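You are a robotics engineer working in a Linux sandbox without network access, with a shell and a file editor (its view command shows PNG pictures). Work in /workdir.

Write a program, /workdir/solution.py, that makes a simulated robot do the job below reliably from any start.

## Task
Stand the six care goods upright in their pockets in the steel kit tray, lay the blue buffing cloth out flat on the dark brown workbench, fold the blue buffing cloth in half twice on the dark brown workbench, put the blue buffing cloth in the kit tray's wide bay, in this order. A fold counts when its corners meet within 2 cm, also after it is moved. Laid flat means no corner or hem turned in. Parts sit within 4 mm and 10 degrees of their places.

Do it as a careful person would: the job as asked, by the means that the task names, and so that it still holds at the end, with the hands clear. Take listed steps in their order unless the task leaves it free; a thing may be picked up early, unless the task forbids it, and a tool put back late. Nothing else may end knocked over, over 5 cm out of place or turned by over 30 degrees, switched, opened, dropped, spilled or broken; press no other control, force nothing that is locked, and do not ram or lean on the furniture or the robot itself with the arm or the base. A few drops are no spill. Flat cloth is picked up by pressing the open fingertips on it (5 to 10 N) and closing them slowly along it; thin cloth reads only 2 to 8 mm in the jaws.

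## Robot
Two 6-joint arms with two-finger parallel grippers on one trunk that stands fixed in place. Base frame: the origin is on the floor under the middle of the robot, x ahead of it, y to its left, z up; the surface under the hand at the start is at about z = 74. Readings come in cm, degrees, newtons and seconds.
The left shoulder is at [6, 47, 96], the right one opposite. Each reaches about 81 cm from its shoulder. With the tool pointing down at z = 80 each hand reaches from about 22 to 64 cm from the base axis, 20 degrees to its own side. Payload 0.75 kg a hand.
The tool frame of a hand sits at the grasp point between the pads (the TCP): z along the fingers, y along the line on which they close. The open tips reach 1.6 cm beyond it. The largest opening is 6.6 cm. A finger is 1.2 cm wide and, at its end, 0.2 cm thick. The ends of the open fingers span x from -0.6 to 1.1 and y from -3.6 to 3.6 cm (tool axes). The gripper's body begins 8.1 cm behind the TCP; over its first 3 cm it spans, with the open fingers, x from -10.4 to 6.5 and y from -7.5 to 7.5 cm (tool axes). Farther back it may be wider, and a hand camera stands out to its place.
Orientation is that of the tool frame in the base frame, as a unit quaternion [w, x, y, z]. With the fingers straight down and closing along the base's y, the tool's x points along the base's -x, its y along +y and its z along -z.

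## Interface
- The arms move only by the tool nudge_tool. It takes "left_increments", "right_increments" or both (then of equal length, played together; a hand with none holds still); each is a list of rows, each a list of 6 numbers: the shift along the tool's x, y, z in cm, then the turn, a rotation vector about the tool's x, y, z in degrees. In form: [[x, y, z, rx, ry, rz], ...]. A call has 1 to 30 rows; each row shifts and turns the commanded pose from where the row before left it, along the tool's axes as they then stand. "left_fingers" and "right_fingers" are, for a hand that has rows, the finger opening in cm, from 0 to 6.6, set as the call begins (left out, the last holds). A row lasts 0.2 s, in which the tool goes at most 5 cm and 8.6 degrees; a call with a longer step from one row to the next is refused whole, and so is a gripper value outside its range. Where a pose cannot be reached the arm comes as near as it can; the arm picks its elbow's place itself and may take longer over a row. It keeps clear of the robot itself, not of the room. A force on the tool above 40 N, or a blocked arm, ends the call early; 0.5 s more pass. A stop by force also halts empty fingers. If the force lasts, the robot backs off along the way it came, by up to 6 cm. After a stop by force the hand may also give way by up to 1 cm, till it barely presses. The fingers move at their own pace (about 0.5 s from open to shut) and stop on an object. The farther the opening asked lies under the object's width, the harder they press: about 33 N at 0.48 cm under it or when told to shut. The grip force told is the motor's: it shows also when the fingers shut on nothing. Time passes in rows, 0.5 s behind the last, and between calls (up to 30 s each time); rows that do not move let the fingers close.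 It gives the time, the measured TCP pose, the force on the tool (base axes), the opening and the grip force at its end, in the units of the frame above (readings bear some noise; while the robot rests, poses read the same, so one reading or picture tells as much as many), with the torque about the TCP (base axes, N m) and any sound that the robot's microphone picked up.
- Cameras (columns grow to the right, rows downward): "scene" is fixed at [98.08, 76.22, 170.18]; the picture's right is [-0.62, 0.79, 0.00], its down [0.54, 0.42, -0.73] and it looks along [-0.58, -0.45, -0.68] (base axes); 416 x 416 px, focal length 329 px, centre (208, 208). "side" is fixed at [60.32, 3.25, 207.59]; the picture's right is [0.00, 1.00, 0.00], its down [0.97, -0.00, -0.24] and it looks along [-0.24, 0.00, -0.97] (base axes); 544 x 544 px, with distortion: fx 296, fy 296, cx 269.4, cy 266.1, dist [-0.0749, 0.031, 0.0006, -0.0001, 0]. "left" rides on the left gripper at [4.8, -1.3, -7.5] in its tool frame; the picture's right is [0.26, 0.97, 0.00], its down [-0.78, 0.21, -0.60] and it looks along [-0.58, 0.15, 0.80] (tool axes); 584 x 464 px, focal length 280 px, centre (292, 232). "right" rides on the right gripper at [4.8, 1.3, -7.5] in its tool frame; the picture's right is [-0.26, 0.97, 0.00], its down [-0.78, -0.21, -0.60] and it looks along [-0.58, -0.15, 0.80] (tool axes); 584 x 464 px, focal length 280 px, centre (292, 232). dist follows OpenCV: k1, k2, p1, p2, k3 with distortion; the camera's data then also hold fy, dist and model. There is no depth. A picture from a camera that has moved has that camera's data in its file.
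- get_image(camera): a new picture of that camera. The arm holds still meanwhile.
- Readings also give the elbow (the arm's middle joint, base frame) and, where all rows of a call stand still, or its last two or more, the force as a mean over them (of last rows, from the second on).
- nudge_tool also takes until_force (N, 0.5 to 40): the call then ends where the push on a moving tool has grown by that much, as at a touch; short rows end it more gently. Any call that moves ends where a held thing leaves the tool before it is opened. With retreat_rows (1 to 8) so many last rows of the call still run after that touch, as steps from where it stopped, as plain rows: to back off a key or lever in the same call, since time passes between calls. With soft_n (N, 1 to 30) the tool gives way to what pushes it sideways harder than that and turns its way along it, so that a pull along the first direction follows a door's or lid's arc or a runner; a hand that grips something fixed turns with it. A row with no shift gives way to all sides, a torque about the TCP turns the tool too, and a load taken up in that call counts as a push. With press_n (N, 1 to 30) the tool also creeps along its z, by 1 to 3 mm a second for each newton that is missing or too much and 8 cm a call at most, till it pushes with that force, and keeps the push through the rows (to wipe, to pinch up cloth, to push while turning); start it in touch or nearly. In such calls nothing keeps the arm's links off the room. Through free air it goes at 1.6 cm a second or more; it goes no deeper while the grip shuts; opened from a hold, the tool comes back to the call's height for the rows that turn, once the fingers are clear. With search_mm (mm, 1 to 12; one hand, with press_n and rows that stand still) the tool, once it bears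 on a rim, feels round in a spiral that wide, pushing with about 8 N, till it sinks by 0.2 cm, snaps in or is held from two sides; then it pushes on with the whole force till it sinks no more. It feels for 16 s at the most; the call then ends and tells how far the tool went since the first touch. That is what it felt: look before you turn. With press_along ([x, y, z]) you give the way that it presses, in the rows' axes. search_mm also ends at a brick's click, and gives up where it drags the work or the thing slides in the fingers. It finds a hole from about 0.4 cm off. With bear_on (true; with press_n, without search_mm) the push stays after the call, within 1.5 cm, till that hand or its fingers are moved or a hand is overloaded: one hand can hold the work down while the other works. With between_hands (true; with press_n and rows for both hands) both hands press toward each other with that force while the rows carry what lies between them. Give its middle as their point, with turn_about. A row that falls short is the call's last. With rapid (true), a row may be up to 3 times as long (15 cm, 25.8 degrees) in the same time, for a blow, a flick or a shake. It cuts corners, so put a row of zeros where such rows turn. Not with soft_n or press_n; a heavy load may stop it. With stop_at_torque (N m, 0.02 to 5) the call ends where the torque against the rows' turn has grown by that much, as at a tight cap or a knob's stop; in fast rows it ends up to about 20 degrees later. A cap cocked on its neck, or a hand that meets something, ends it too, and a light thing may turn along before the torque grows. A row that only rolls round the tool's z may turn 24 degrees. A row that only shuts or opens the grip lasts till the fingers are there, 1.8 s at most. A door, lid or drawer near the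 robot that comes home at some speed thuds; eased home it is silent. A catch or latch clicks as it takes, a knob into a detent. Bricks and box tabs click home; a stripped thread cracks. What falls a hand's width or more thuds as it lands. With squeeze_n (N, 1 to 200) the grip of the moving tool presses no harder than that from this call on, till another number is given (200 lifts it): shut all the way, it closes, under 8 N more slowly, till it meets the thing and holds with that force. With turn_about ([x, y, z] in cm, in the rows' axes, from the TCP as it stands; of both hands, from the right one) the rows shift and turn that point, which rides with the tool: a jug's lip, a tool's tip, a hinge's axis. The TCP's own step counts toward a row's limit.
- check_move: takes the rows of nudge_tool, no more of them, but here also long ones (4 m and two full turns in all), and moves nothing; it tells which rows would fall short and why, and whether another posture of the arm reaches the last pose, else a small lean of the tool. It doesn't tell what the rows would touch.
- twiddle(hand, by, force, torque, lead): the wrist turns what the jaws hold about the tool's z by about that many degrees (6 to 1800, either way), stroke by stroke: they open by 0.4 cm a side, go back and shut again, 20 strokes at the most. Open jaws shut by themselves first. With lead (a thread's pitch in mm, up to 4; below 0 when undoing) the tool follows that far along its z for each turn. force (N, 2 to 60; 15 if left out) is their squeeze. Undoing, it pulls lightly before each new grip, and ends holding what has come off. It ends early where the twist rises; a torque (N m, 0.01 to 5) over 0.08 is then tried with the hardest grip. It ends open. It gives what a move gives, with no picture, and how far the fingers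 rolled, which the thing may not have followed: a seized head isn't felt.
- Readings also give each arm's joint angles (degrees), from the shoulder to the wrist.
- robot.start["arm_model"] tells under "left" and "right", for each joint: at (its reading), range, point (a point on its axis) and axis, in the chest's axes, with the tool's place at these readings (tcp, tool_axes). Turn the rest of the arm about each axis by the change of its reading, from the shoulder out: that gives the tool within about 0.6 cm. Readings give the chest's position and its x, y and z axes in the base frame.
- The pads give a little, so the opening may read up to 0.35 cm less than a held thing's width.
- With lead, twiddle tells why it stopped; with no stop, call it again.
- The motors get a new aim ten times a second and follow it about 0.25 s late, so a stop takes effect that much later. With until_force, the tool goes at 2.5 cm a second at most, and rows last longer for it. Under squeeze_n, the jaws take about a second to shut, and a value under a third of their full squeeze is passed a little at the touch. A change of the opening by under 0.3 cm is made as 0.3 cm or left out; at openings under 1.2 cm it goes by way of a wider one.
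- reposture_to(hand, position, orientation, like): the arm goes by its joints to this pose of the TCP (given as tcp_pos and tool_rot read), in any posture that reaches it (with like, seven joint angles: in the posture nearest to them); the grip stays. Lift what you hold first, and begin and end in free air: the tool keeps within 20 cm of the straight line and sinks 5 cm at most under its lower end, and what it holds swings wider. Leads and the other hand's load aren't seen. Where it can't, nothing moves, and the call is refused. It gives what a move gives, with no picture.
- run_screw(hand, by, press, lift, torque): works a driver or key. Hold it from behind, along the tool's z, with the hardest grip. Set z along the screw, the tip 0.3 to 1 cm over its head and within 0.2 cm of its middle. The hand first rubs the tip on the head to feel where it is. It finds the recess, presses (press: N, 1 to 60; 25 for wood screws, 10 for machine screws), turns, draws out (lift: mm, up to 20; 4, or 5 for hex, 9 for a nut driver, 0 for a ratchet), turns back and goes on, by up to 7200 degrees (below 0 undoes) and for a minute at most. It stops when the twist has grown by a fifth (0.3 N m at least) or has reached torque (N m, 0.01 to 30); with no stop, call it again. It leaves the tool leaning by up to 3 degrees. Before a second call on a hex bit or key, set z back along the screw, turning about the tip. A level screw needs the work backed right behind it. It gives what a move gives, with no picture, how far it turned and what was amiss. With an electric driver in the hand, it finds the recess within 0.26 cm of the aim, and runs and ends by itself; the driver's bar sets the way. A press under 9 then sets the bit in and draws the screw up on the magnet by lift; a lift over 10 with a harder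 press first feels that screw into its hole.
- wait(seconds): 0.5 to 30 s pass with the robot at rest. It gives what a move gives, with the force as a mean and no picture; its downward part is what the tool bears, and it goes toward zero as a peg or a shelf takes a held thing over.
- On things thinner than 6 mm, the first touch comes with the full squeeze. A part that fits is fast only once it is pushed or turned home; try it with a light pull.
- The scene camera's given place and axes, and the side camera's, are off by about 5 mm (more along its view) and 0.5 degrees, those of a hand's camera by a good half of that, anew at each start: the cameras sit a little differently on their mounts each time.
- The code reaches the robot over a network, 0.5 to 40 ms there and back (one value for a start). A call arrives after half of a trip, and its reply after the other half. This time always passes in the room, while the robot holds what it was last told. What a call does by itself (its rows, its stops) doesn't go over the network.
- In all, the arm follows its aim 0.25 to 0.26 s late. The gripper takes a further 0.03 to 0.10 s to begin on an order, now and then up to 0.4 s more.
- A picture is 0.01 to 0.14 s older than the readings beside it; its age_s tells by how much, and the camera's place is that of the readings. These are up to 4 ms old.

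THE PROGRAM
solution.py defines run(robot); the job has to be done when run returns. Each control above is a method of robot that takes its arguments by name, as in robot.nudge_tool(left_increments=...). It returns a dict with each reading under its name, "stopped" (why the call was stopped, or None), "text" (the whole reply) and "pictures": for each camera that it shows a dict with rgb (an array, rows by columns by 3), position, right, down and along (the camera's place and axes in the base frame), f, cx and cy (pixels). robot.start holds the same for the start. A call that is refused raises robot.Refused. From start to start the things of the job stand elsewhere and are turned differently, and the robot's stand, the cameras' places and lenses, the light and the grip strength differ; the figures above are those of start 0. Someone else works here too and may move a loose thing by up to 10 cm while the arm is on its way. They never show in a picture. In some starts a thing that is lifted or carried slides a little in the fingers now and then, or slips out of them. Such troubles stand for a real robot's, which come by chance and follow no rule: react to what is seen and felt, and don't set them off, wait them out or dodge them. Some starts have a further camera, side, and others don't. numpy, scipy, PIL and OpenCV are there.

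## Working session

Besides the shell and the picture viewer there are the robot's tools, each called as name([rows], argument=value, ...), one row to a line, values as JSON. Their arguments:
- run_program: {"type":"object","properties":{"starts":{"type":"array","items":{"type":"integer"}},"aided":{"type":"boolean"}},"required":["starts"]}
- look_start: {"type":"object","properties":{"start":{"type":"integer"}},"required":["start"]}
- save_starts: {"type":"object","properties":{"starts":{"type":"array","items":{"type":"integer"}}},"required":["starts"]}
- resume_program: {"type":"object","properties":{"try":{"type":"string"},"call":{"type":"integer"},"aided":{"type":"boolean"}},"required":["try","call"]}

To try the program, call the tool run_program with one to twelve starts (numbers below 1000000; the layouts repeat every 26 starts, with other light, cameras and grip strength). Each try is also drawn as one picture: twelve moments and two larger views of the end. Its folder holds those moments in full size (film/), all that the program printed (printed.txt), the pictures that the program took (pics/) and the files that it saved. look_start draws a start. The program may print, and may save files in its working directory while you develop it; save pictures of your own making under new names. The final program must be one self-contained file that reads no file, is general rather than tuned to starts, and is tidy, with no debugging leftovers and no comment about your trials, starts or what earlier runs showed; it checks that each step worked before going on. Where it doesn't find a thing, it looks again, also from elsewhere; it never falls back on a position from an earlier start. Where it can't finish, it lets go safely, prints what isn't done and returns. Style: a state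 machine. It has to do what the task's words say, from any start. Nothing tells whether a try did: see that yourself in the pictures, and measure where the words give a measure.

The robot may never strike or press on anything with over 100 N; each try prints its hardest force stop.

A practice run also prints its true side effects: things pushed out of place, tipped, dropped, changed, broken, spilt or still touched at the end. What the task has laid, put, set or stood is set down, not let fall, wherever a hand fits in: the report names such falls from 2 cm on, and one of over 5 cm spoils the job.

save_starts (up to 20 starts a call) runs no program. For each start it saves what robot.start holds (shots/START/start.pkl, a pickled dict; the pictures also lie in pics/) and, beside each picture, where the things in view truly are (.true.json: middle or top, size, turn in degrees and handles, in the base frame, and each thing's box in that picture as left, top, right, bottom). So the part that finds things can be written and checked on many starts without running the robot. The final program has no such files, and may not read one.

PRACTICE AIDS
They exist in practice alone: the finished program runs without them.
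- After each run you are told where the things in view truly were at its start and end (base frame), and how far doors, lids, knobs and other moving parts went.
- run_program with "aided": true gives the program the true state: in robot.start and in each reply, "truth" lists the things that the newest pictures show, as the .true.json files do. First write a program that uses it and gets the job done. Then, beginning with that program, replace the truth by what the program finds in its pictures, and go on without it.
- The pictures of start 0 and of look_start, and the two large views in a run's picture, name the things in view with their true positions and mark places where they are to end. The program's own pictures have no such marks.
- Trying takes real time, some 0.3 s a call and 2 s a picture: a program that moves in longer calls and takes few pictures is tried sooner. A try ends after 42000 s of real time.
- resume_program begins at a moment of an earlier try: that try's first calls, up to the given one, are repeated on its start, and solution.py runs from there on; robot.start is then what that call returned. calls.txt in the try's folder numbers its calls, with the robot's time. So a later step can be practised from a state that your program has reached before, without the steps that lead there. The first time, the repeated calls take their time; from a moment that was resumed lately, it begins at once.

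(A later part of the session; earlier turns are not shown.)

```bash
cd /workdir && cat src/h_job.py
```

```text
# ---------------------------------------------------------------- the job

# x, y, z, heading of the camera, lean
SURVEY_POSES = ((42, 20, 106, -25, 20), (40, 50, 106, 10, 20), (40, 8, 108, -90, 10), (34, 8, 108, -150, -15))
MORE_SURVEY_POSES = ((50, 35, 104, 0, 10), (36, 50, 106, -90, 0), (40, 20, 106, 90, 0), (36, 30, 106, 180, -10))
RIGHT_POSES = ((40, -12, 104, 45, 0), (36, -25, 102, -40, -10), (40, -14, 102, 140, 0), (44, -4, 100, 30, 30),
               (34, -18, 106, -110, 0))


class Job:
    """The state machine. Each state is a method that returns the next one."""

    def __init__(self, robot):
        self.body = Body(robot)
        self.left, self.right = self.body.arms
        self.calibration = self.world = self.grain = self.blank = None
        self.transfer = self.held = None
        self.attempts = collections.Counter()

    def run(self):
        state = self.wake
        while state:
            try:
                state = state()
            except Trouble as trouble:
                state = self.recover(state, trouble)

    def attempt(self, what, limit):
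        """Count a try at something; false once it has been tried too often."""
        self.attempts[what] += 1
        return self.attempts[what] <= limit

    def visit(self, arm, poses):
        """Look from those of the poses, all high above the bench, that are in reach."""
        views = []
        for x, y, z, yaw, lean in poses:
            q = arm.joints_for(Pose([x, y, z], pointing_down(yaw, lean)), np.zeros(6))
            if q is not None:
                self.body.travel(arm, q, fingers=OPEN)
                views.append(self.body.look(arm))
        return views

    # getting to know the bench and the arms

    def wake(self):
        for arm in self.body.arms:
            self.body.synchronise(arm)
        return self.find_tray

    def guess_tray(self):
        """The tray's rough place by the fixed cameras, or by the left hand's if they do not show it well."""
        for arm in self.body.arms:
            self.body.park(arm)
        guesses = [search_tray(self.body.picture(camera)) for camera in self.body.fixed_cameras]
        if max(score for score, _ in guesses) < 0.3 or not self.attempt("tray by the fixed cameras", 2):
            self.attempts["tray by the fixed cameras"] = 0
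            guesses = [search_tray(view) for view in self.visit(self.left, MORE_SURVEY_POSES)]
        return max(guesses, key=lambda guess: guess[0])[1]

    def find_tray(self):
        for arm in self.body.arms:
            arm.errors[:] = 0
        self.calibration = Calibration(self.body.arms, self.guess_tray())
        return self.calibrate_left

    def calibrate_left(self):
        """Learn the left arm's faults from how it sees the tray from several sides."""
        arm, calibration = self.left, self.calibration
        self.blank = self.body.look(arm)
        views, options, good = [self.blank], calibration.viewpoints(arm, self.blank), 0
        while good < 5:
            if not options or len(views) > good + 3:
                raise Trouble("the tray is not where it was seen")
            q, _ = options.pop(int(np.argmax([calibration.gain(arm, *option) for option in options])))
            self.body.travel(arm, q, fingers=OPEN)
            views.append(self.body.look(arm))
            align_view(views[-1], calibration.tray)
            share, information = fit_view(views[-1], calibration.tray)
            good += share > 0.7 and calibration.add(arm, views[-1], information)
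        arm.mount = fit_mount(arm, views)
        self.world = World(calibration.tray)
        return self.survey

    def calibrate_right(self):
        """Learn the right arm's faults from the bench's mottle, as the left hand's camera charted it."""
        arm = self.right
        self.body.park(self.left)
        views, good = self.visit(arm, RIGHT_POSES), 0
        for view in views:
            view.pose = arm.camera_at(view.q)[0]
            matches, information = fit_to_bench(view, self.grain)
            good += matches >= 12 and self.calibration.add(arm, view, information, of_tray=False)
        if good < 3:
            raise Trouble("the right hand's camera does not know the bench again")
        arm.mount = fit_mount(arm, views)
        self.body.park(arm)
        return self.choose

    def locate_tray(self):
        """Look at the whole tray with the empty left hand, and find it anew if it has been moved. Returns the view."""
        arm, world = self.left, self.world
        self.body.park(self.right)
        for tries in range(4):
            places = list(itertools.islice(arm.viewpoints(world.tray.apply([STRIP / 2, 0, FOAM]), (28, 33, 38), 87), 8))
            if not places:
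                break
            self.body.travel(arm, places[tries * 3 % len(places)], fingers=OPEN)
            view = self.body.look(arm)
            world.tray_touched()
            if world.track_tray(view):
                return view
            world.move_tray(search_tray(view, world.tray.p[:2] - 34, world.tray.p[:2] + 34)[1])
            world.tray_touched(3)
            if world.track_tray(view):
                return view
            world.move_tray(self.guess_tray())
        raise Trouble("the tray is not found")

    # the goods

    def seated(self, view, pocket):
        """The good that a view shows standing in a pocket, or None."""
        world, view = self.world, copy.copy(view)
        thing = world.in_pocket(pocket)
        seat, distance = thing.pose, norm(thing.middle - view.pose.p)
        for other in world.things:
            if other.pocket not in (None, pocket) and norm(other.middle - view.pose.p) < distance:
                view.hide(other.points, 2)
        if view.shows(view.project(thing.points[thing.points[:, 2] > FOAM])).mean() < 0.5:
            return None
        thing.fit(view, np.eye(3), (0.2, 0.2, 0.4, 2, 2, 2), 0.5)
        miss = seat.twist_to(thing.pose)
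        P('  seated', pocket, '%.2f %.2f' % (thing.score, thing.sharpness), miss)
        least = 0.3 if any(other.pocket == pocket and other.checked for other in world.things) else 0.62
        return thing if thing.score > least and norm(miss[:2]) < 0.7 and miss[2] < 0.6 and norm(miss[3:5]) < 9 else None

    def identify(self, views):
        """Work out from the views which goods stand in their pockets and where the others are."""
        world = self.world
        world.things = [world.in_pocket(pocket, True) for pocket in range(len(POCKETS))
                        if any(self.seated(view, pocket) for view in views)]
        for name, kind in KINDS.items():
            placed = [thing for thing in world.things if thing.kind is kind]
            lacking, loose = sum(pocket[0] == name for pocket in POCKETS) - len(placed), []
            for upright in (True, False):
                if sum(thing.score > 0.8 for thing in loose) < lacking:
                    for level, view in itertools.product((BENCH, FLOOR, FOAM), views):
                        loose += spot(view, kind, lambda p: world.on_bench(p) and world.level_at(p) == level, level, upright)
                    loose = distinct([thing for thing in loose if thing.score > 0.6
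                                      and all(norm(thing.middle - other.middle) > 3 for other in placed)], views)
            world.things += loose[:lacking]

    def survey(self):
        """Find the tray and all the goods, in their pockets or not."""
        views = [self.locate_tray()] + self.visit(self.left, SURVEY_POSES)
        if self.grain is None:
            grains = [bench_grain(view) for view in views]
            self.grain = sum(grain for grain, _ in grains) / np.maximum(sum(bare for _, bare in grains), 1)
        self.identify(views)
        if len(self.world.things) < len(POCKETS):
            views += self.visit(self.left, MORE_SURVEY_POSES)
            self.identify(views)
        self.world.chart(views)
        for t in self.world.things: P(t.kind.name, t.pocket, round(t.score, 2), t.middle, round(heading(t.pose.R[:, 0])), t.upright)
        return self.choose if self.right.mount is not self.right.given_mount else self.calibrate_right

    def choose(self):
        loose = [thing for thing in self.world.things if thing.pocket is None and self.attempts[thing.kind.name] < 14]
        self.transfer = plan_next(self.world, self.body.arms, loose)
        if self.transfer is None:
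            done = sum(thing.pocket is not None for thing in self.world.things) == len(POCKETS)
            return self.finish if done or not self.attempt("look for more goods", 2) else self.survey
        self.attempts[self.transfer.thing.kind.name] += 1
        t = self.transfer; P('PLAN', t.thing.kind.name, t.arm.side, 'lean', t.lean, 'askew', t.askew, 'width', t.width, 'pocket', t.pocket, t.thing.middle, '->', t.target.p, 'cost %.1f' % t.cost)
        return self.approach

    def approach(self):
        """Bring the open hand near the thing and look at it closely."""
        transfer, body = self.transfer, self.body
        arm, thing = transfer.arm, transfer.thing
        body.park(body.other(arm))
        body.rise(arm)
        body.travel(arm, transfer.viewpoint(self.blank), 85, transfer.wide)
        view, before = body.look(arm), thing.pose
        others = spot(view, thing.kind, lambda p: norm(p - thing.middle) < 4, thing.points[:, 2].min(), thing.upright)
        thing.refit(view)
        P('  close look %.2f' % thing.score, before.twist_to(thing.pose), [round(o.score, 2) for o in others])
        if others and others[0].score > max(thing.score + 0.03, 0.7):
            thing.pose = others[0].pose
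            return self.choose
        if thing.score < 0.55:
            raise Trouble("the %s is not where it was seen" % thing.kind.name)
        if any(arm.joints_for(tool, transfer.joints) is None for tool in transfer.way_in()):
            return self.choose
        return self.grip

    def grip(self):
        """Lower the fingers round the thing, shut them and lift it a little."""
        transfer, body = self.transfer, self.body
        arm, thing = transfer.arm, transfer.thing
        high, standoff, tool = transfer.way_in()
        body.travel(arm, arm.joints_for(high, transfer.joints), 85)
        body.move(arm, [standoff], 2.0)
        body.settle([arm], 0.4)
        view = body.look(arm)
        P('  standoff %.2f %.2f' % (view.shows(view.project(thing.points)).mean(), thing.agreement(view)))
        if view.shows(view.project(thing.points)).mean() > 0.5 and thing.agreement(view) < 0.35:
            raise Trouble("the %s is not under the hand" % thing.kind.name)
        body.move(arm, [tool], 1.0)
        before = thing.pose
        thing.fit(body.look(arm), np.eye(3), (1, 1, 0.2, 0.3, 0.3, 5 * bool(thing.kind.symmetry) + 0.1), 0.6)
        P('  at grasp %.2f %.2f' % (thing.score, thing.sharpness), before.twist_to(thing.pose), 'tool miss', arm.tool.twist_to(thing.pose @ transfer.approach))
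        if thing.score < 0.45:
            raise Trouble("the %s is not between the fingers" % thing.kind.name)
        tool = thing.pose @ transfer.approach
        if norm(arm.tool.p - tool.p) > 0.3 and arm.joints_for(tool) is not None:
            body.move(arm, [tool], 0.6, free=False)
            body.settle([arm], 0.3)
        body.fingers([arm], 0.0, squeeze_n=thing.kind.squeeze)
        P('  gripped', arm.opening, arm.grip, arm.tool.twist_to(tool))
        if not transfer.width - 0.6 < arm.opening < transfer.width + 0.5 + abs(transfer.askew) / 20:
            raise Trouble("the fingers did not close on the %s" % thing.kind.name)
        if transfer.askew:
            thing.pose = resting(thing.kind, about_z(transfer.askew) @ thing.pose.R, thing.middle[:2]).pose
            return self.release
        self.held = transfer.grasp.inverse()
        body.move(arm, [arm.tool_at(arm.goal).shifted(3.0 * UP)], 1.0, free=False)
        self.look_at_held()
        return self.carry

    def holds(self):
        return self.held is not None and self.transfer.arm.opening > self.transfer.width - 0.7

    def look_at_held(self):
        """Measure how the thing sits in the fingers; returns the view."""
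        arm, kind = self.transfer.arm, self.transfer.thing.kind
        if not self.holds():
            raise Trouble("the %s has left the fingers" % kind.name)
        view, tool = self.body.look(arm), arm.tool
        thing = Thing(kind, tool @ self.held).refit_held(view, tool)
        before = self.held
        if thing.score > 0.45:
            self.held = tool.inverse() @ thing.pose
        LOG[-1]['held'] = (kind.name, thing.pose.p, thing.pose.R)
        P('  held %.2f %.2f' % (thing.score, thing.sharpness), before.twist_to(self.held), arm.opening)
        view.hide(thing.points, 5)
        return view

    def carry(self):
        transfer = self.transfer
        arm = transfer.arm
        end = (transfer.target @ self.held.inverse()).shifted((3.6 if transfer.pocket is not None else 2.0) * UP)
        joints = arm.line(transfer.path(self.world, arm.tool_at(arm.goal), end, self.held), 2.2)
        if joints is None:
            high = arm.joints_for(end.shifted(6 * UP), np.zeros(6))
            if high is None:
                raise Trouble("the %s hand cannot carry the %s there" % (arm.side, transfer.thing.kind.name))
            self.body.rise(arm, 90)
            self.body.travel(arm, high, 90)
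            self.body.move(arm, [end], 2.0)
        else:
            self.body.follow({arm: joints})
        return self.set_down if transfer.pocket is None else self.seat

    def set_down(self):
        """Stand the held thing on the bench."""
        transfer, body = self.transfer, self.body
        arm, kind = transfer.arm, transfer.thing.kind
        self.look_at_held()
        tool = transfer.target @ self.held.inverse()
        body.move(arm, [tool.shifted(1.0 * UP)], 1.2)
        body.settle([arm], 0.3)
        body.move(arm, [tool.shifted(-0.35 * UP)], 0.4, free=False)
        transfer.thing.pose = resting(kind, transfer.target.R, (arm.tool @ self.held).apply(kind.middle)[:2]).pose
        P('  set down', (arm.tool @ self.held).p, arm.force)
        return self.release

    def seat(self):
        """Line the held thing up over its pocket by sight and ease it in, a corner first."""
        transfer, body, world = self.transfer, self.body, self.world
        arm, place = transfer.arm, world.tray.inverse() @ transfer.target
        tool_for = lambda pose: seat @ pose @ self.held.inverse()
        straight = lambda height: tool_for(Pose(height * UP, np.eye(3)))
        height = lambda: seat.local((arm.tool @ self.held).p)[2]
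        seat = transfer.target
        for tries in range(5):
            world.tray_touched(1.0 if tries else 0.5)
            sighting = world.track_tray(self.look_at_held())
            for rise in (7, 12):
                if (not sighting or sighting[1] > 0.12) and arm.joints_for(straight(rise)) is not None:
                    body.move(arm, [straight(rise)], 2.0)
                    sighting = world.track_tray(self.look_at_held()) or sighting
            if not sighting:
                raise Trouble("the tray is not where it was seen")
            seat, transfer.target = sighting[0] @ place, world.tray @ place
            entries = transfer.entries(world, self.held)
            if not entries:
                break
            above, *inward = entries[tries // 2 % len(entries)]
            body.move(arm, [tool_for(above.shifted(0.8 * UP))], 1.6)
            body.move(arm, [tool_for(above)], 0.5)
            sighting = world.track_tray(self.look_at_held()) or sighting
            seat = sighting[0] @ place
            P('  ABOVE', len(entries), turn_of(above.R), (seat.inverse() @ arm.tool @ self.held).twist_to(above), 'doubt %.2f' % sighting[1])
            body.move(arm, [tool_for(inward[0])], 0.3, free=False)
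            P('  DIP', (seat.inverse() @ arm.tool @ self.held).twist_to(inward[0]), arm.force)
            body.move(arm, [tool_for(pose) for pose in inward[1:]], 0.35, free=False)
            self.look_at_held()
            P('  UPRIGHT', (seat.inverse() @ arm.tool @ self.held).twist_to(inward[-1]), arm.force)
            if height() < 1.55 and (arm.tool @ self.held).R[2, 2] > 0.985:
                lowest = max(0.05, FOAM + 0.1 - straight(0).apply(finger_points(1, 0))[:, 2].min())
                body.move(arm, [straight(0.7), straight(min(lowest, 0.7))], 0.4, free=False)
                P('  HOME %.2f' % lowest, (seat.inverse() @ arm.tool @ self.held).p, arm.force)
                if height() < lowest + 0.6:
                    transfer.thing.pose, transfer.thing.pocket = transfer.target, transfer.pocket
                    return self.release
            body.move(arm, [arm.tool_at(arm.goal).shifted(2.4 * UP)], 0.6, free=False)
        raise Trouble("the %s does not go into its pocket" % transfer.thing.kind.name)

    def release(self):
        """Let go and back off; what was put in a pocket is checked."""
        transfer, body = self.transfer, self.body
        arm = transfer.arm
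        body.fingers([arm], transfer.wide if transfer.pocket is None else transfer.loose)
        self.held = None
        body.move(arm, [transfer.standoff(arm.tool_at(arm.goal))], 1.2, free=False)
        body.rise(arm)
        if transfer.pocket is not None:
            body.fingers([arm], OPEN)
            close = body.look(arm)
            views = (close, self.locate_tray())
            P('  TRUE', [(t['centre'], t['yaw'], t['tilt']) for t in true(transfer.thing.kind.name)], self.world.tray.p)
            if not any(self.seated(view, transfer.pocket) for view in views):
                raise Trouble("the %s does not sit in its pocket" % transfer.thing.kind.name)
            transfer.thing.checked = True
        return self.choose

    def put_aside(self):
        """Stand the held thing somewhere on the bench, to be taken anew."""
        transfer = copy.copy(self.transfer)
        arm = transfer.arm
        foot = (arm.tool @ self.held).apply(transfer.thing.kind.points)[:, 2].min()
        self.body.move(arm, [arm.tool_at(arm.goal).shifted(max(RIM + 0.4 - foot, 0) * UP)], 0.8, free=False)
        self.look_at_held()
        transfer.thing.pose, transfer.joints = arm.tool @ self.held, arm.goal
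        transfer.grasp = transfer.approach = self.held.inverse()
        transfer = plan_standing(self.world, [transfer], self.left.shoulder[:2])
        if transfer is None:
            raise Trouble("there is no place to stand the %s" % self.transfer.thing.kind.name)
        self.transfer = transfer
        return self.carry

    # when a step fails

    def recover(self, state, trouble):
        P('TROUBLE', state.__name__, trouble)
        if not self.attempt("trouble", 14):
            return None
        if self.holds():
            return self.put_aside
        return self.back_off

    def back_off(self):
        """Open the hands, lift them clear and look at everything anew."""
        self.held = None
        for arm in self.body.arms:
            if arm.tool.p[2] < 90 and self.transfer and arm is self.transfer.arm:
                self.body.fingers([arm], max(arm.opening, self.transfer.loose))
            self.body.rise(arm)
        return self.survey if self.world else self.find_tray

    def finish(self):
        P('DONE', [t.pocket for t in self.world.things])
        for arm in self.body.arms:
            self.body.rise(arm)
            self.body.park(arm)


def run(robot):
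    Job(robot).run()
```

```bash
cd /workdir && cat src/g_hold.py src/dev2.py
```

```text
# ---------------------------------------------------------------- holding and laying the cloth

FINGERTIP = vec(0.35, 0, TIP)
JOINT_SOFTNESS = vec(0.16, 0.16, 0.19, 0.5, 0.5, 0.5)
LEANS = np.arange(0.0, 72.0)
SPREAD = 4.0


def flat(point):
    return vec(point[0], point[1], 0.0)


def on_bench(point):
    return vec(point[0], point[1], BENCH)


def tips_at(point, R):
    return Pose(point - R @ FINGERTIP, R)


def lean_needed(arm, point, R, axis, reach):
    """The least turn of the tool about `axis` through its tips that brings the wrist within `reach`."""
    back = R @ (arm.model.wrist - FINGERTIP)
    along, angles = axis * (axis @ back), np.radians(LEANS)[:, None]
    wrists = point + along + (back - along) * np.cos(angles) + np.cross(axis, back) * np.sin(angles)
    wrists = arm.base_fault(arm.errors).local(wrists)
    bent = arm.model.posture(wrists)[:, 1] - arm.errors[1] < arm.model.limits[1, 1] - 2.5
    easy = bent & (np.linalg.norm(wrists - arm.shoulder, axis=1) < reach)
    return LEANS[easy.argmax() if easy.any() else -1]


def reaching(arm, point, R):
    """The tool with its tips at the point and axes R, leaning away from its shoulder as far as it has to."""
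    axis = np.cross(unit(flat(point - arm.shoulder)), UP)
    return tips_at(point, turn(lean_needed(arm, point, R, axis, 57.0) * axis) @ R)


def slant(arm, points, outward=None):
    """Roughly the sine of the lean with which a hand reaches points on the bench, or scoops edges that face `outward`."""
    reach = points[..., :2] - arm.shoulder[:2]
    if outward is None:
        return np.maximum(np.linalg.norm(reach, axis=-1) - 55, 0) / 21.6
    across, along = reach @ outward[:2], np.abs(reach @ np.cross(UP, outward)[:2])
    across = np.abs(np.clip(0, across + 1.0, across + 4.5))
    return np.maximum(along - np.sqrt(np.maximum(55.0 ** 2 - across ** 2, 0)), 0) / 21.6 + np.maximum(across - 52, 0) / 6


@functools.lru_cache(maxsize=None)
def gripper_tree():
    return spatial.cKDTree(gripper_cloud(SPREAD))


def arms_apart(joints):
    """The gap between the arms at the given joint angles."""
    if len(joints) < 2:
        return np.inf
    tools = [arm.tool_at(q) for arm, q in joints.items()]
    limbs = [np.linspace(tool.apply(arm.model.wrist), arm.model.chain(q + arm.errors[:6])[1][2], 7)
             for tool, (arm, q) in zip(tools, joints.items())]
    hands = gripper_tree().query(tools[0].local(tools[1].apply(gripper_cloud(SPREAD))))[0].min()
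    forearms = [gripper_tree().query(tool.local(limb))[0].min() - 5.5 for tool, limb in zip(tools, limbs[::-1])]
    return min(hands, *forearms, spatial.distance.cdist(*limbs).min() - 11)


class Hold:
    """How one hand takes the cloth at a point on the bench, its fingers closing along `outward`.

    Level fingers pinch up the top layer. With a `roll` the outer finger stands lower, on the bare bench,
    and scoops all the layers of an edge in. That finger `lands`, begins to `shut` and `ends` so far outward."""

    def __init__(self, arm, point, outward, askew, roll, facing, tilt=0.0):
        self.level = pointing_down(heading(outward) + facing)
        outward = about_z(askew) @ outward
        self.arm, self.point, self.outward, self.askew, self.scoops = arm, on_bench(point), outward, askew, roll > 0
        self.lands, self.shuts, self.ends = (1.0 + abs(askew) / 60, -1.0, -2.5) if roll else (SPREAD / 2, SPREAD / 2, 0.0)
        self.force = 4 if roll else 8
        self.upright = turn(roll * np.cross(UP, outward)) @ pointing_down(heading(outward) + facing)
        ahead = direction(heading(outward) + facing)
        axis = np.cross(ahead * np.sign(ahead @ (self.point - arm.shoulder)), UP)
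        middles = (self.lands - SPREAD / 2, self.shuts - SPREAD / 2 - 1.5 * self.scoops)
        self.lean = max(tilt, *(lean_needed(arm, self.point + at * outward, self.upright, axis, 58.0) for at in middles))
        self.R = turn(self.lean * axis) @ self.upright
        self.joints = arm.joints_for(self.tool(self.lands), np.zeros(6)) if self.lean < 46 else None

    @property
    def grip(self):
        return self.point + self.ends * self.outward

    def tool(self, at, opening=SPREAD):
        """The tool's pose with the outer fingertip on the bench, so far outward of the point."""
        outer = vec(0, np.sign(self.R[:, 1] @ self.outward) * opening / 2, 0)
        edge = vec(0.5 * np.sign(-self.R[2, 0]) * min(1.0, abs(self.R[2, 0]) / 0.15), 0, 0)
        tool = Pose(self.point + at * self.outward - self.R @ (FINGERTIP + outer + edge), self.R)
        return tool.shifted(0.2 * UP)

    def reached(self):
        """How far outward of the point the outer finger is."""
        return (self.arm.tool.p - self.tool(0, self.arm.opening).p) @ self.outward

    def pressing(self, at, opening=SPREAD):
        """Joints at which the fingertips bear down, a scoop under way also pushing on against its friction."""
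        q = self.arm.joints_for(self.tool(at, opening), self.joints)
        q = self.joints if q is None else q
        push = UP + (self.scoops and at < self.lands) * self.outward
        return q - 0.46 * self.force * JOINT_SOFTNESS * (push @ self.arm.model.jacobian(q)[1][:3])

    def way_in(self):
        """The tool on its own side of the cloth, and then above the point."""
        above = self.tool(self.lands).shifted(5 * UP)
        return above.shifted(6 * UP + 9 * unit(flat(self.arm.shoulder - self.point))), above

    def cost(self, world):
        """How awkward this hold is; infinite where the hand does not reach or fit."""
        if self.joints is None or abs(self.joints[5]) > 165:
            return np.inf
        tools = (self.tool(self.lands), self.tool(self.ends, 0), *self.way_in())
        if any(self.arm.joints_for(tool, self.joints) is None for tool in tools[1:]):
            return np.inf
        gap = min(world.gaps(tool.apply(gripper_cloud(SPREAD)))[1:].min() for tool in tools)
        floor = tools[0].apply(GRIPPER[-8:])[:, 2].min() - BENCH
        if min(gap, floor - 1) < 0.6:
            return np.inf
        return (self.lean / 20) ** 2 + (self.askew / 25) ** 2 + max(3 - gap, 0) + max(abs(self.joints[5]) - 90, 0) / 60


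class Carry:
    """One or two hands that carry the cloth together, to stations: their middle's x, y and z, their turn and their span."""

    def __init__(self, holds):
        self.holds, self.arms = holds, [hold.arm for hold in holds]
        self.middle = np.mean([hold.point for hold in holds], axis=0)
        self.span = norm(holds[0].point - holds[-1].point)
        self.station = None

    def tips(self, station):
        return [station[:3] + about_z(station[3]) @ unit(hold.point - self.middle) * station[4] / 2 for hold in self.holds]

    def poses(self, station):
        return [reaching(hold.arm, tip, about_z(station[3]) @ hold.level) for hold, tip in zip(self.holds, self.tips(station))]

    def stages(self, stations, step):
        """The tools' poses on the way through the stations."""
        fine = [stations[0] if self.station is None else self.station]
        for end in stations:
            change = np.abs(end - fine[-1])
            fine += list(np.linspace(fine[-1], end, int(max(norm(change[:3]), change[3] / 3, change[4] / 2) / step) + 2)[1:])
        return [self.poses(station) for station in fine[1:]]

    def passable(self, world, stations):
        joints = {hold.arm: hold.joints if self.station is None else hold.arm.goal for hold in self.holds}
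        for stage in self.stages(stations, 6.0):
            for arm, pose in zip(self.arms, stage):
                q = arm.joints_for(pose, joints[arm])
                if q is None or np.abs(q - joints[arm]).max() > 100 or q[4] < 11 or abs(q[5]) > 172:
                    P('   no joints', arm.side, pose.p, q)
                    return False
                if world.gaps(pose.apply(gripper_cloud(3.0))).min() < 0.3:
                    P('   no room', arm.side, pose.p, world.gaps(pose.apply(gripper_cloud(3.0)))[:6])
                    return False
                joints[arm] = q
            if arms_apart(joints) < 1.5:
                P('   not apart', pose.p)
                return False
        return True


class Hands:
    """What the hands do with the cloth."""

    def __init__(self, body):
        self.body = body

    def approach(self, holds):
        """Bring the open hands above their points, each from its own side."""
        body = self.body
        for arm in body.arms:
            if all(hold.arm is not arm for hold in holds):
                body.park(arm)
        for hold in sorted(holds, key=lambda hold: norm(hold.arm.tool.p - hold.point)):
            body.rise(hold.arm, 82)
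            body.travel(hold.arm, hold.arm.joints_for(hold.way_in()[0], hold.joints), 86, OPEN)
        body.move_both({hold.arm: hold.way_in()[1:] for hold in holds}, 2.5)

    def take(self, hold):
        """Set the fingers down, gather the cloth between them and lift it a little."""
        body, arm = self.body, hold.arm
        body.move(arm, [hold.tool(hold.lands).shifted(UP)], 2.0, SPREAD)
        body.settle([arm], 0.25)
        body.follow({arm: np.linspace(arm.goal, hold.pressing(hold.lands), 5)[1:]}, free=False)
        P('  pressed', arm.side, (arm.tool.p - hold.tool(hold.lands).p).round(1).tolist(), arm.force[2])
        aim = hold.lands
        for _ in range(3 * hold.scoops):
            lacking = min(hold.reached() - hold.shuts, aim + 4)
            if lacking > 0.4:
                way = np.linspace(aim, aim - lacking, int(lacking / 0.4) + 2)[1:]
                body.follow({arm: [hold.pressing(at) for at in way]}, free=False)
                aim -= lacking
        for shares in [(0.25, 0.5, 0.75, 1)] if hold.scoops else [(0.25,), (0.5,), (0.75, 1)]:
            joints = [hold.pressing(aim + share * (hold.ends - hold.shuts), SPREAD * (1 - share)) for share in shares]
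            body.follow({arm: joints}, SPREAD * (1 - shares[-1]), free=False)
        P('  shut', arm.side, round(hold.reached(), 1), arm.opening, arm.grip)
        body.move(arm, [hold.tool(hold.ends, 0).shifted(2 * UP)], 1.0, 0.0, free=False)
        P('  lifted', arm.side, arm.opening, arm.grip)

    def carry(self, carry, stations, step=2.5):
        self.body.move_both(dict(zip(carry.arms, zip(*carry.stages(stations, 4.0)))), step, free=False)
        carry.station = stations[-1]

    def let_go(self, carry, opening=3.0):
        """Open the fingers and draw them up and away."""
        body = self.body
        body.send({arm: [[0.0] * 6] for arm in carry.arms}, opening)
        paths = {}
        for hold, tip in zip(carry.holds, carry.tips(carry.station)):
            tool, away = hold.arm.tool_at(hold.arm.goal), unit(tip - carry.station[:3])
            paths[hold.arm] = [tool.shifted(3 * UP + away), tool.shifted(11 * UP + 2 * away + 5 * unit(flat(hold.arm.shoulder - tip)))]
        body.move_both(paths, 1.5, free=False)


import pickle, time
LOG=[]; OUT=open('out.txt','w'); T0=time.time()
np.set_printoptions(linewidth=200,suppress=True,precision=2)
class Spy:
    def __init__(s,r): s.r=r; s.start=r.start; s.Refused=r.Refused; s.clock=r.start.get('clock',0); s.truth=r.start.get('truth'); s.n=0; s.last=r.start; SPY.append(s)
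    def __getattr__(s,name):
        def call(**k):
            try: r=getattr(s.r,name)(**k)
            except s.Refused as e: P('REFUSED',name,str(e)[:200]); s.n+=1; raise
            s.n+=1; s.clock=r.get('clock',s.clock); s.truth=r.get('truth',s.truth)
            if 'clock' in r: s.last=r
            extra={k:v for k,v in r.items() if k not in ('text','pictures','truth','stopped','clock','chest position','chest axes') and not k.startswith(('left_','right_')) and 'joints allow' not in k}
            if extra and name!='get_image': P('EXTRA',name,str(extra)[:400])
            if r.get('stopped'): P('STOPPED',name,r['stopped'])
            return r
        return call
SPY=[]
def P(*a): print('[%d %.0fs]'%(SPY[0].n,SPY[0].clock),*a,file=OUT,flush=True)
def true(name): return [t for t in (SPY[0].truth or []) if name in t['name']]
_look=Body.look
def look(self,arm):
    v=_look(self,arm); v.n=SPY[0].n
    LOG.append(dict(n=SPY[0].n,side=arm.side,q=arm.q.copy(),pose=(v.pose.p,v.pose.R),mount=(arm.mount.p,arm.mount.R),opening=arm.opening,truth=SPY[0].truth,errors=arm.errors.copy(),tint=v.bench_tint))
    return v
Body.look=look
STOPS=[]
_send=Body.send
def send(self,rows,fingers=None,**o):
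    b={a:a.q.copy() for a in rows}; _send(self,rows,fingers,**o)
    for a in rows: STOPS.append(dict(n=SPY[0].n,side=a.side,before=b[a],q=a.q.copy(),goal=a.goal.copy(),aim=a.aim.copy(),drift=a.drift.copy(),loads=a.loads(a.q),give=a.give.copy(),rows=len(rows[a]),force=a.force.copy()))
Body.send=send
def dump(**k): pickle.dump(dict(log=LOG,stops=STOPS,start={a:b for a,b in SPY[0].start.items() if a!='pictures'},**k),open('log.pkl','wb'))
class Saver(pickle.Pickler):
    def persistent_id(s,o):
        if isinstance(o,type) and globals().get(o.__name__) is o and o.__module__==Pose.__module__: return ('cls',o.__name__)
        if isinstance(o,Spy): return ('robot',)
        if isinstance(o,Kind): return ('kind',o.name)
class Loader(pickle.Unpickler):
    def persistent_load(s,p): return globals()[p[1]] if p[0]=='cls' else SPY[0] if p[0]=='robot' else KINDS[p[1]]
def mark(r): return [r['clock']]+list(r['left_tcp_pos'])+list(r['right_tcp_pos'])
def keep(job,state):
    """checkpoint before a state"""
    with open('ck_%d.pkl'%SPY[0].n,'wb') as f:
        pickle.dump(dict(n=SPY[0].n,mark=mark(SPY[0].last),state=state),f)
        j=copy.copy(job); j.grain=None; j.calibration=None
        if j.blank is not None:
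            j.blank=copy.copy(j.blank)
            for k in ('smooth','shade','tint','tint_bounds'): setattr(j.blank,k,None)
            j.blank.likenesses={}
        Saver(f).dump(j)
def revive():
    import glob
    m=np.array(mark(SPY[0].start)); best=[]
    for f in glob.glob('/workdir/ck/*.pkl')+glob.glob('/workdir/runs/*/ck_*.pkl'):
        h=pickle.load(open(f,'rb')); d=np.abs(np.array(h['mark'])-m); best.append((d[0]*0.05+d[1:].sum(),f))
    d,f=min(best,key=lambda b:(round(b[0],2),[-ord(c) for c in b[1]]))
    if d>1.0: f=BASE
    with open(f,'rb') as fh:
        h=pickle.load(fh); job=Loader(fh).load()
    SPY[0].n=h['n']; P('REVIVED',f,'%.2f'%d,h['state'])
    if 'clock' in SPY[0].start: job.body.note(SPY[0].start)
    if d>1.0:
        SPY[0].n=CALL
        for arm in job.body.arms: job.body.synchronise(arm)
    return job,h['state']
BASE=CALL=None
KEEP=set()
def drive(job,state):
    while state:
        if state.__name__ in KEEP: keep(job,state.__name__)
        try: state=state()
        except Trouble as trouble: state=job.recover(state,trouble)
def main(robot):
    if 'arm_model' in robot.start:
        job=Job(robot); drive(job,job.wake)
    else:
        job,state=revive(); drive(job,getattr(job,state))
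def run(robot):
    robot=Spy(robot)
    try: main(robot)
    except Exception:
        import traceback; P(traceback.format_exc()); print('EXC')
    P('real',time.time()-T0)
    dump()
```

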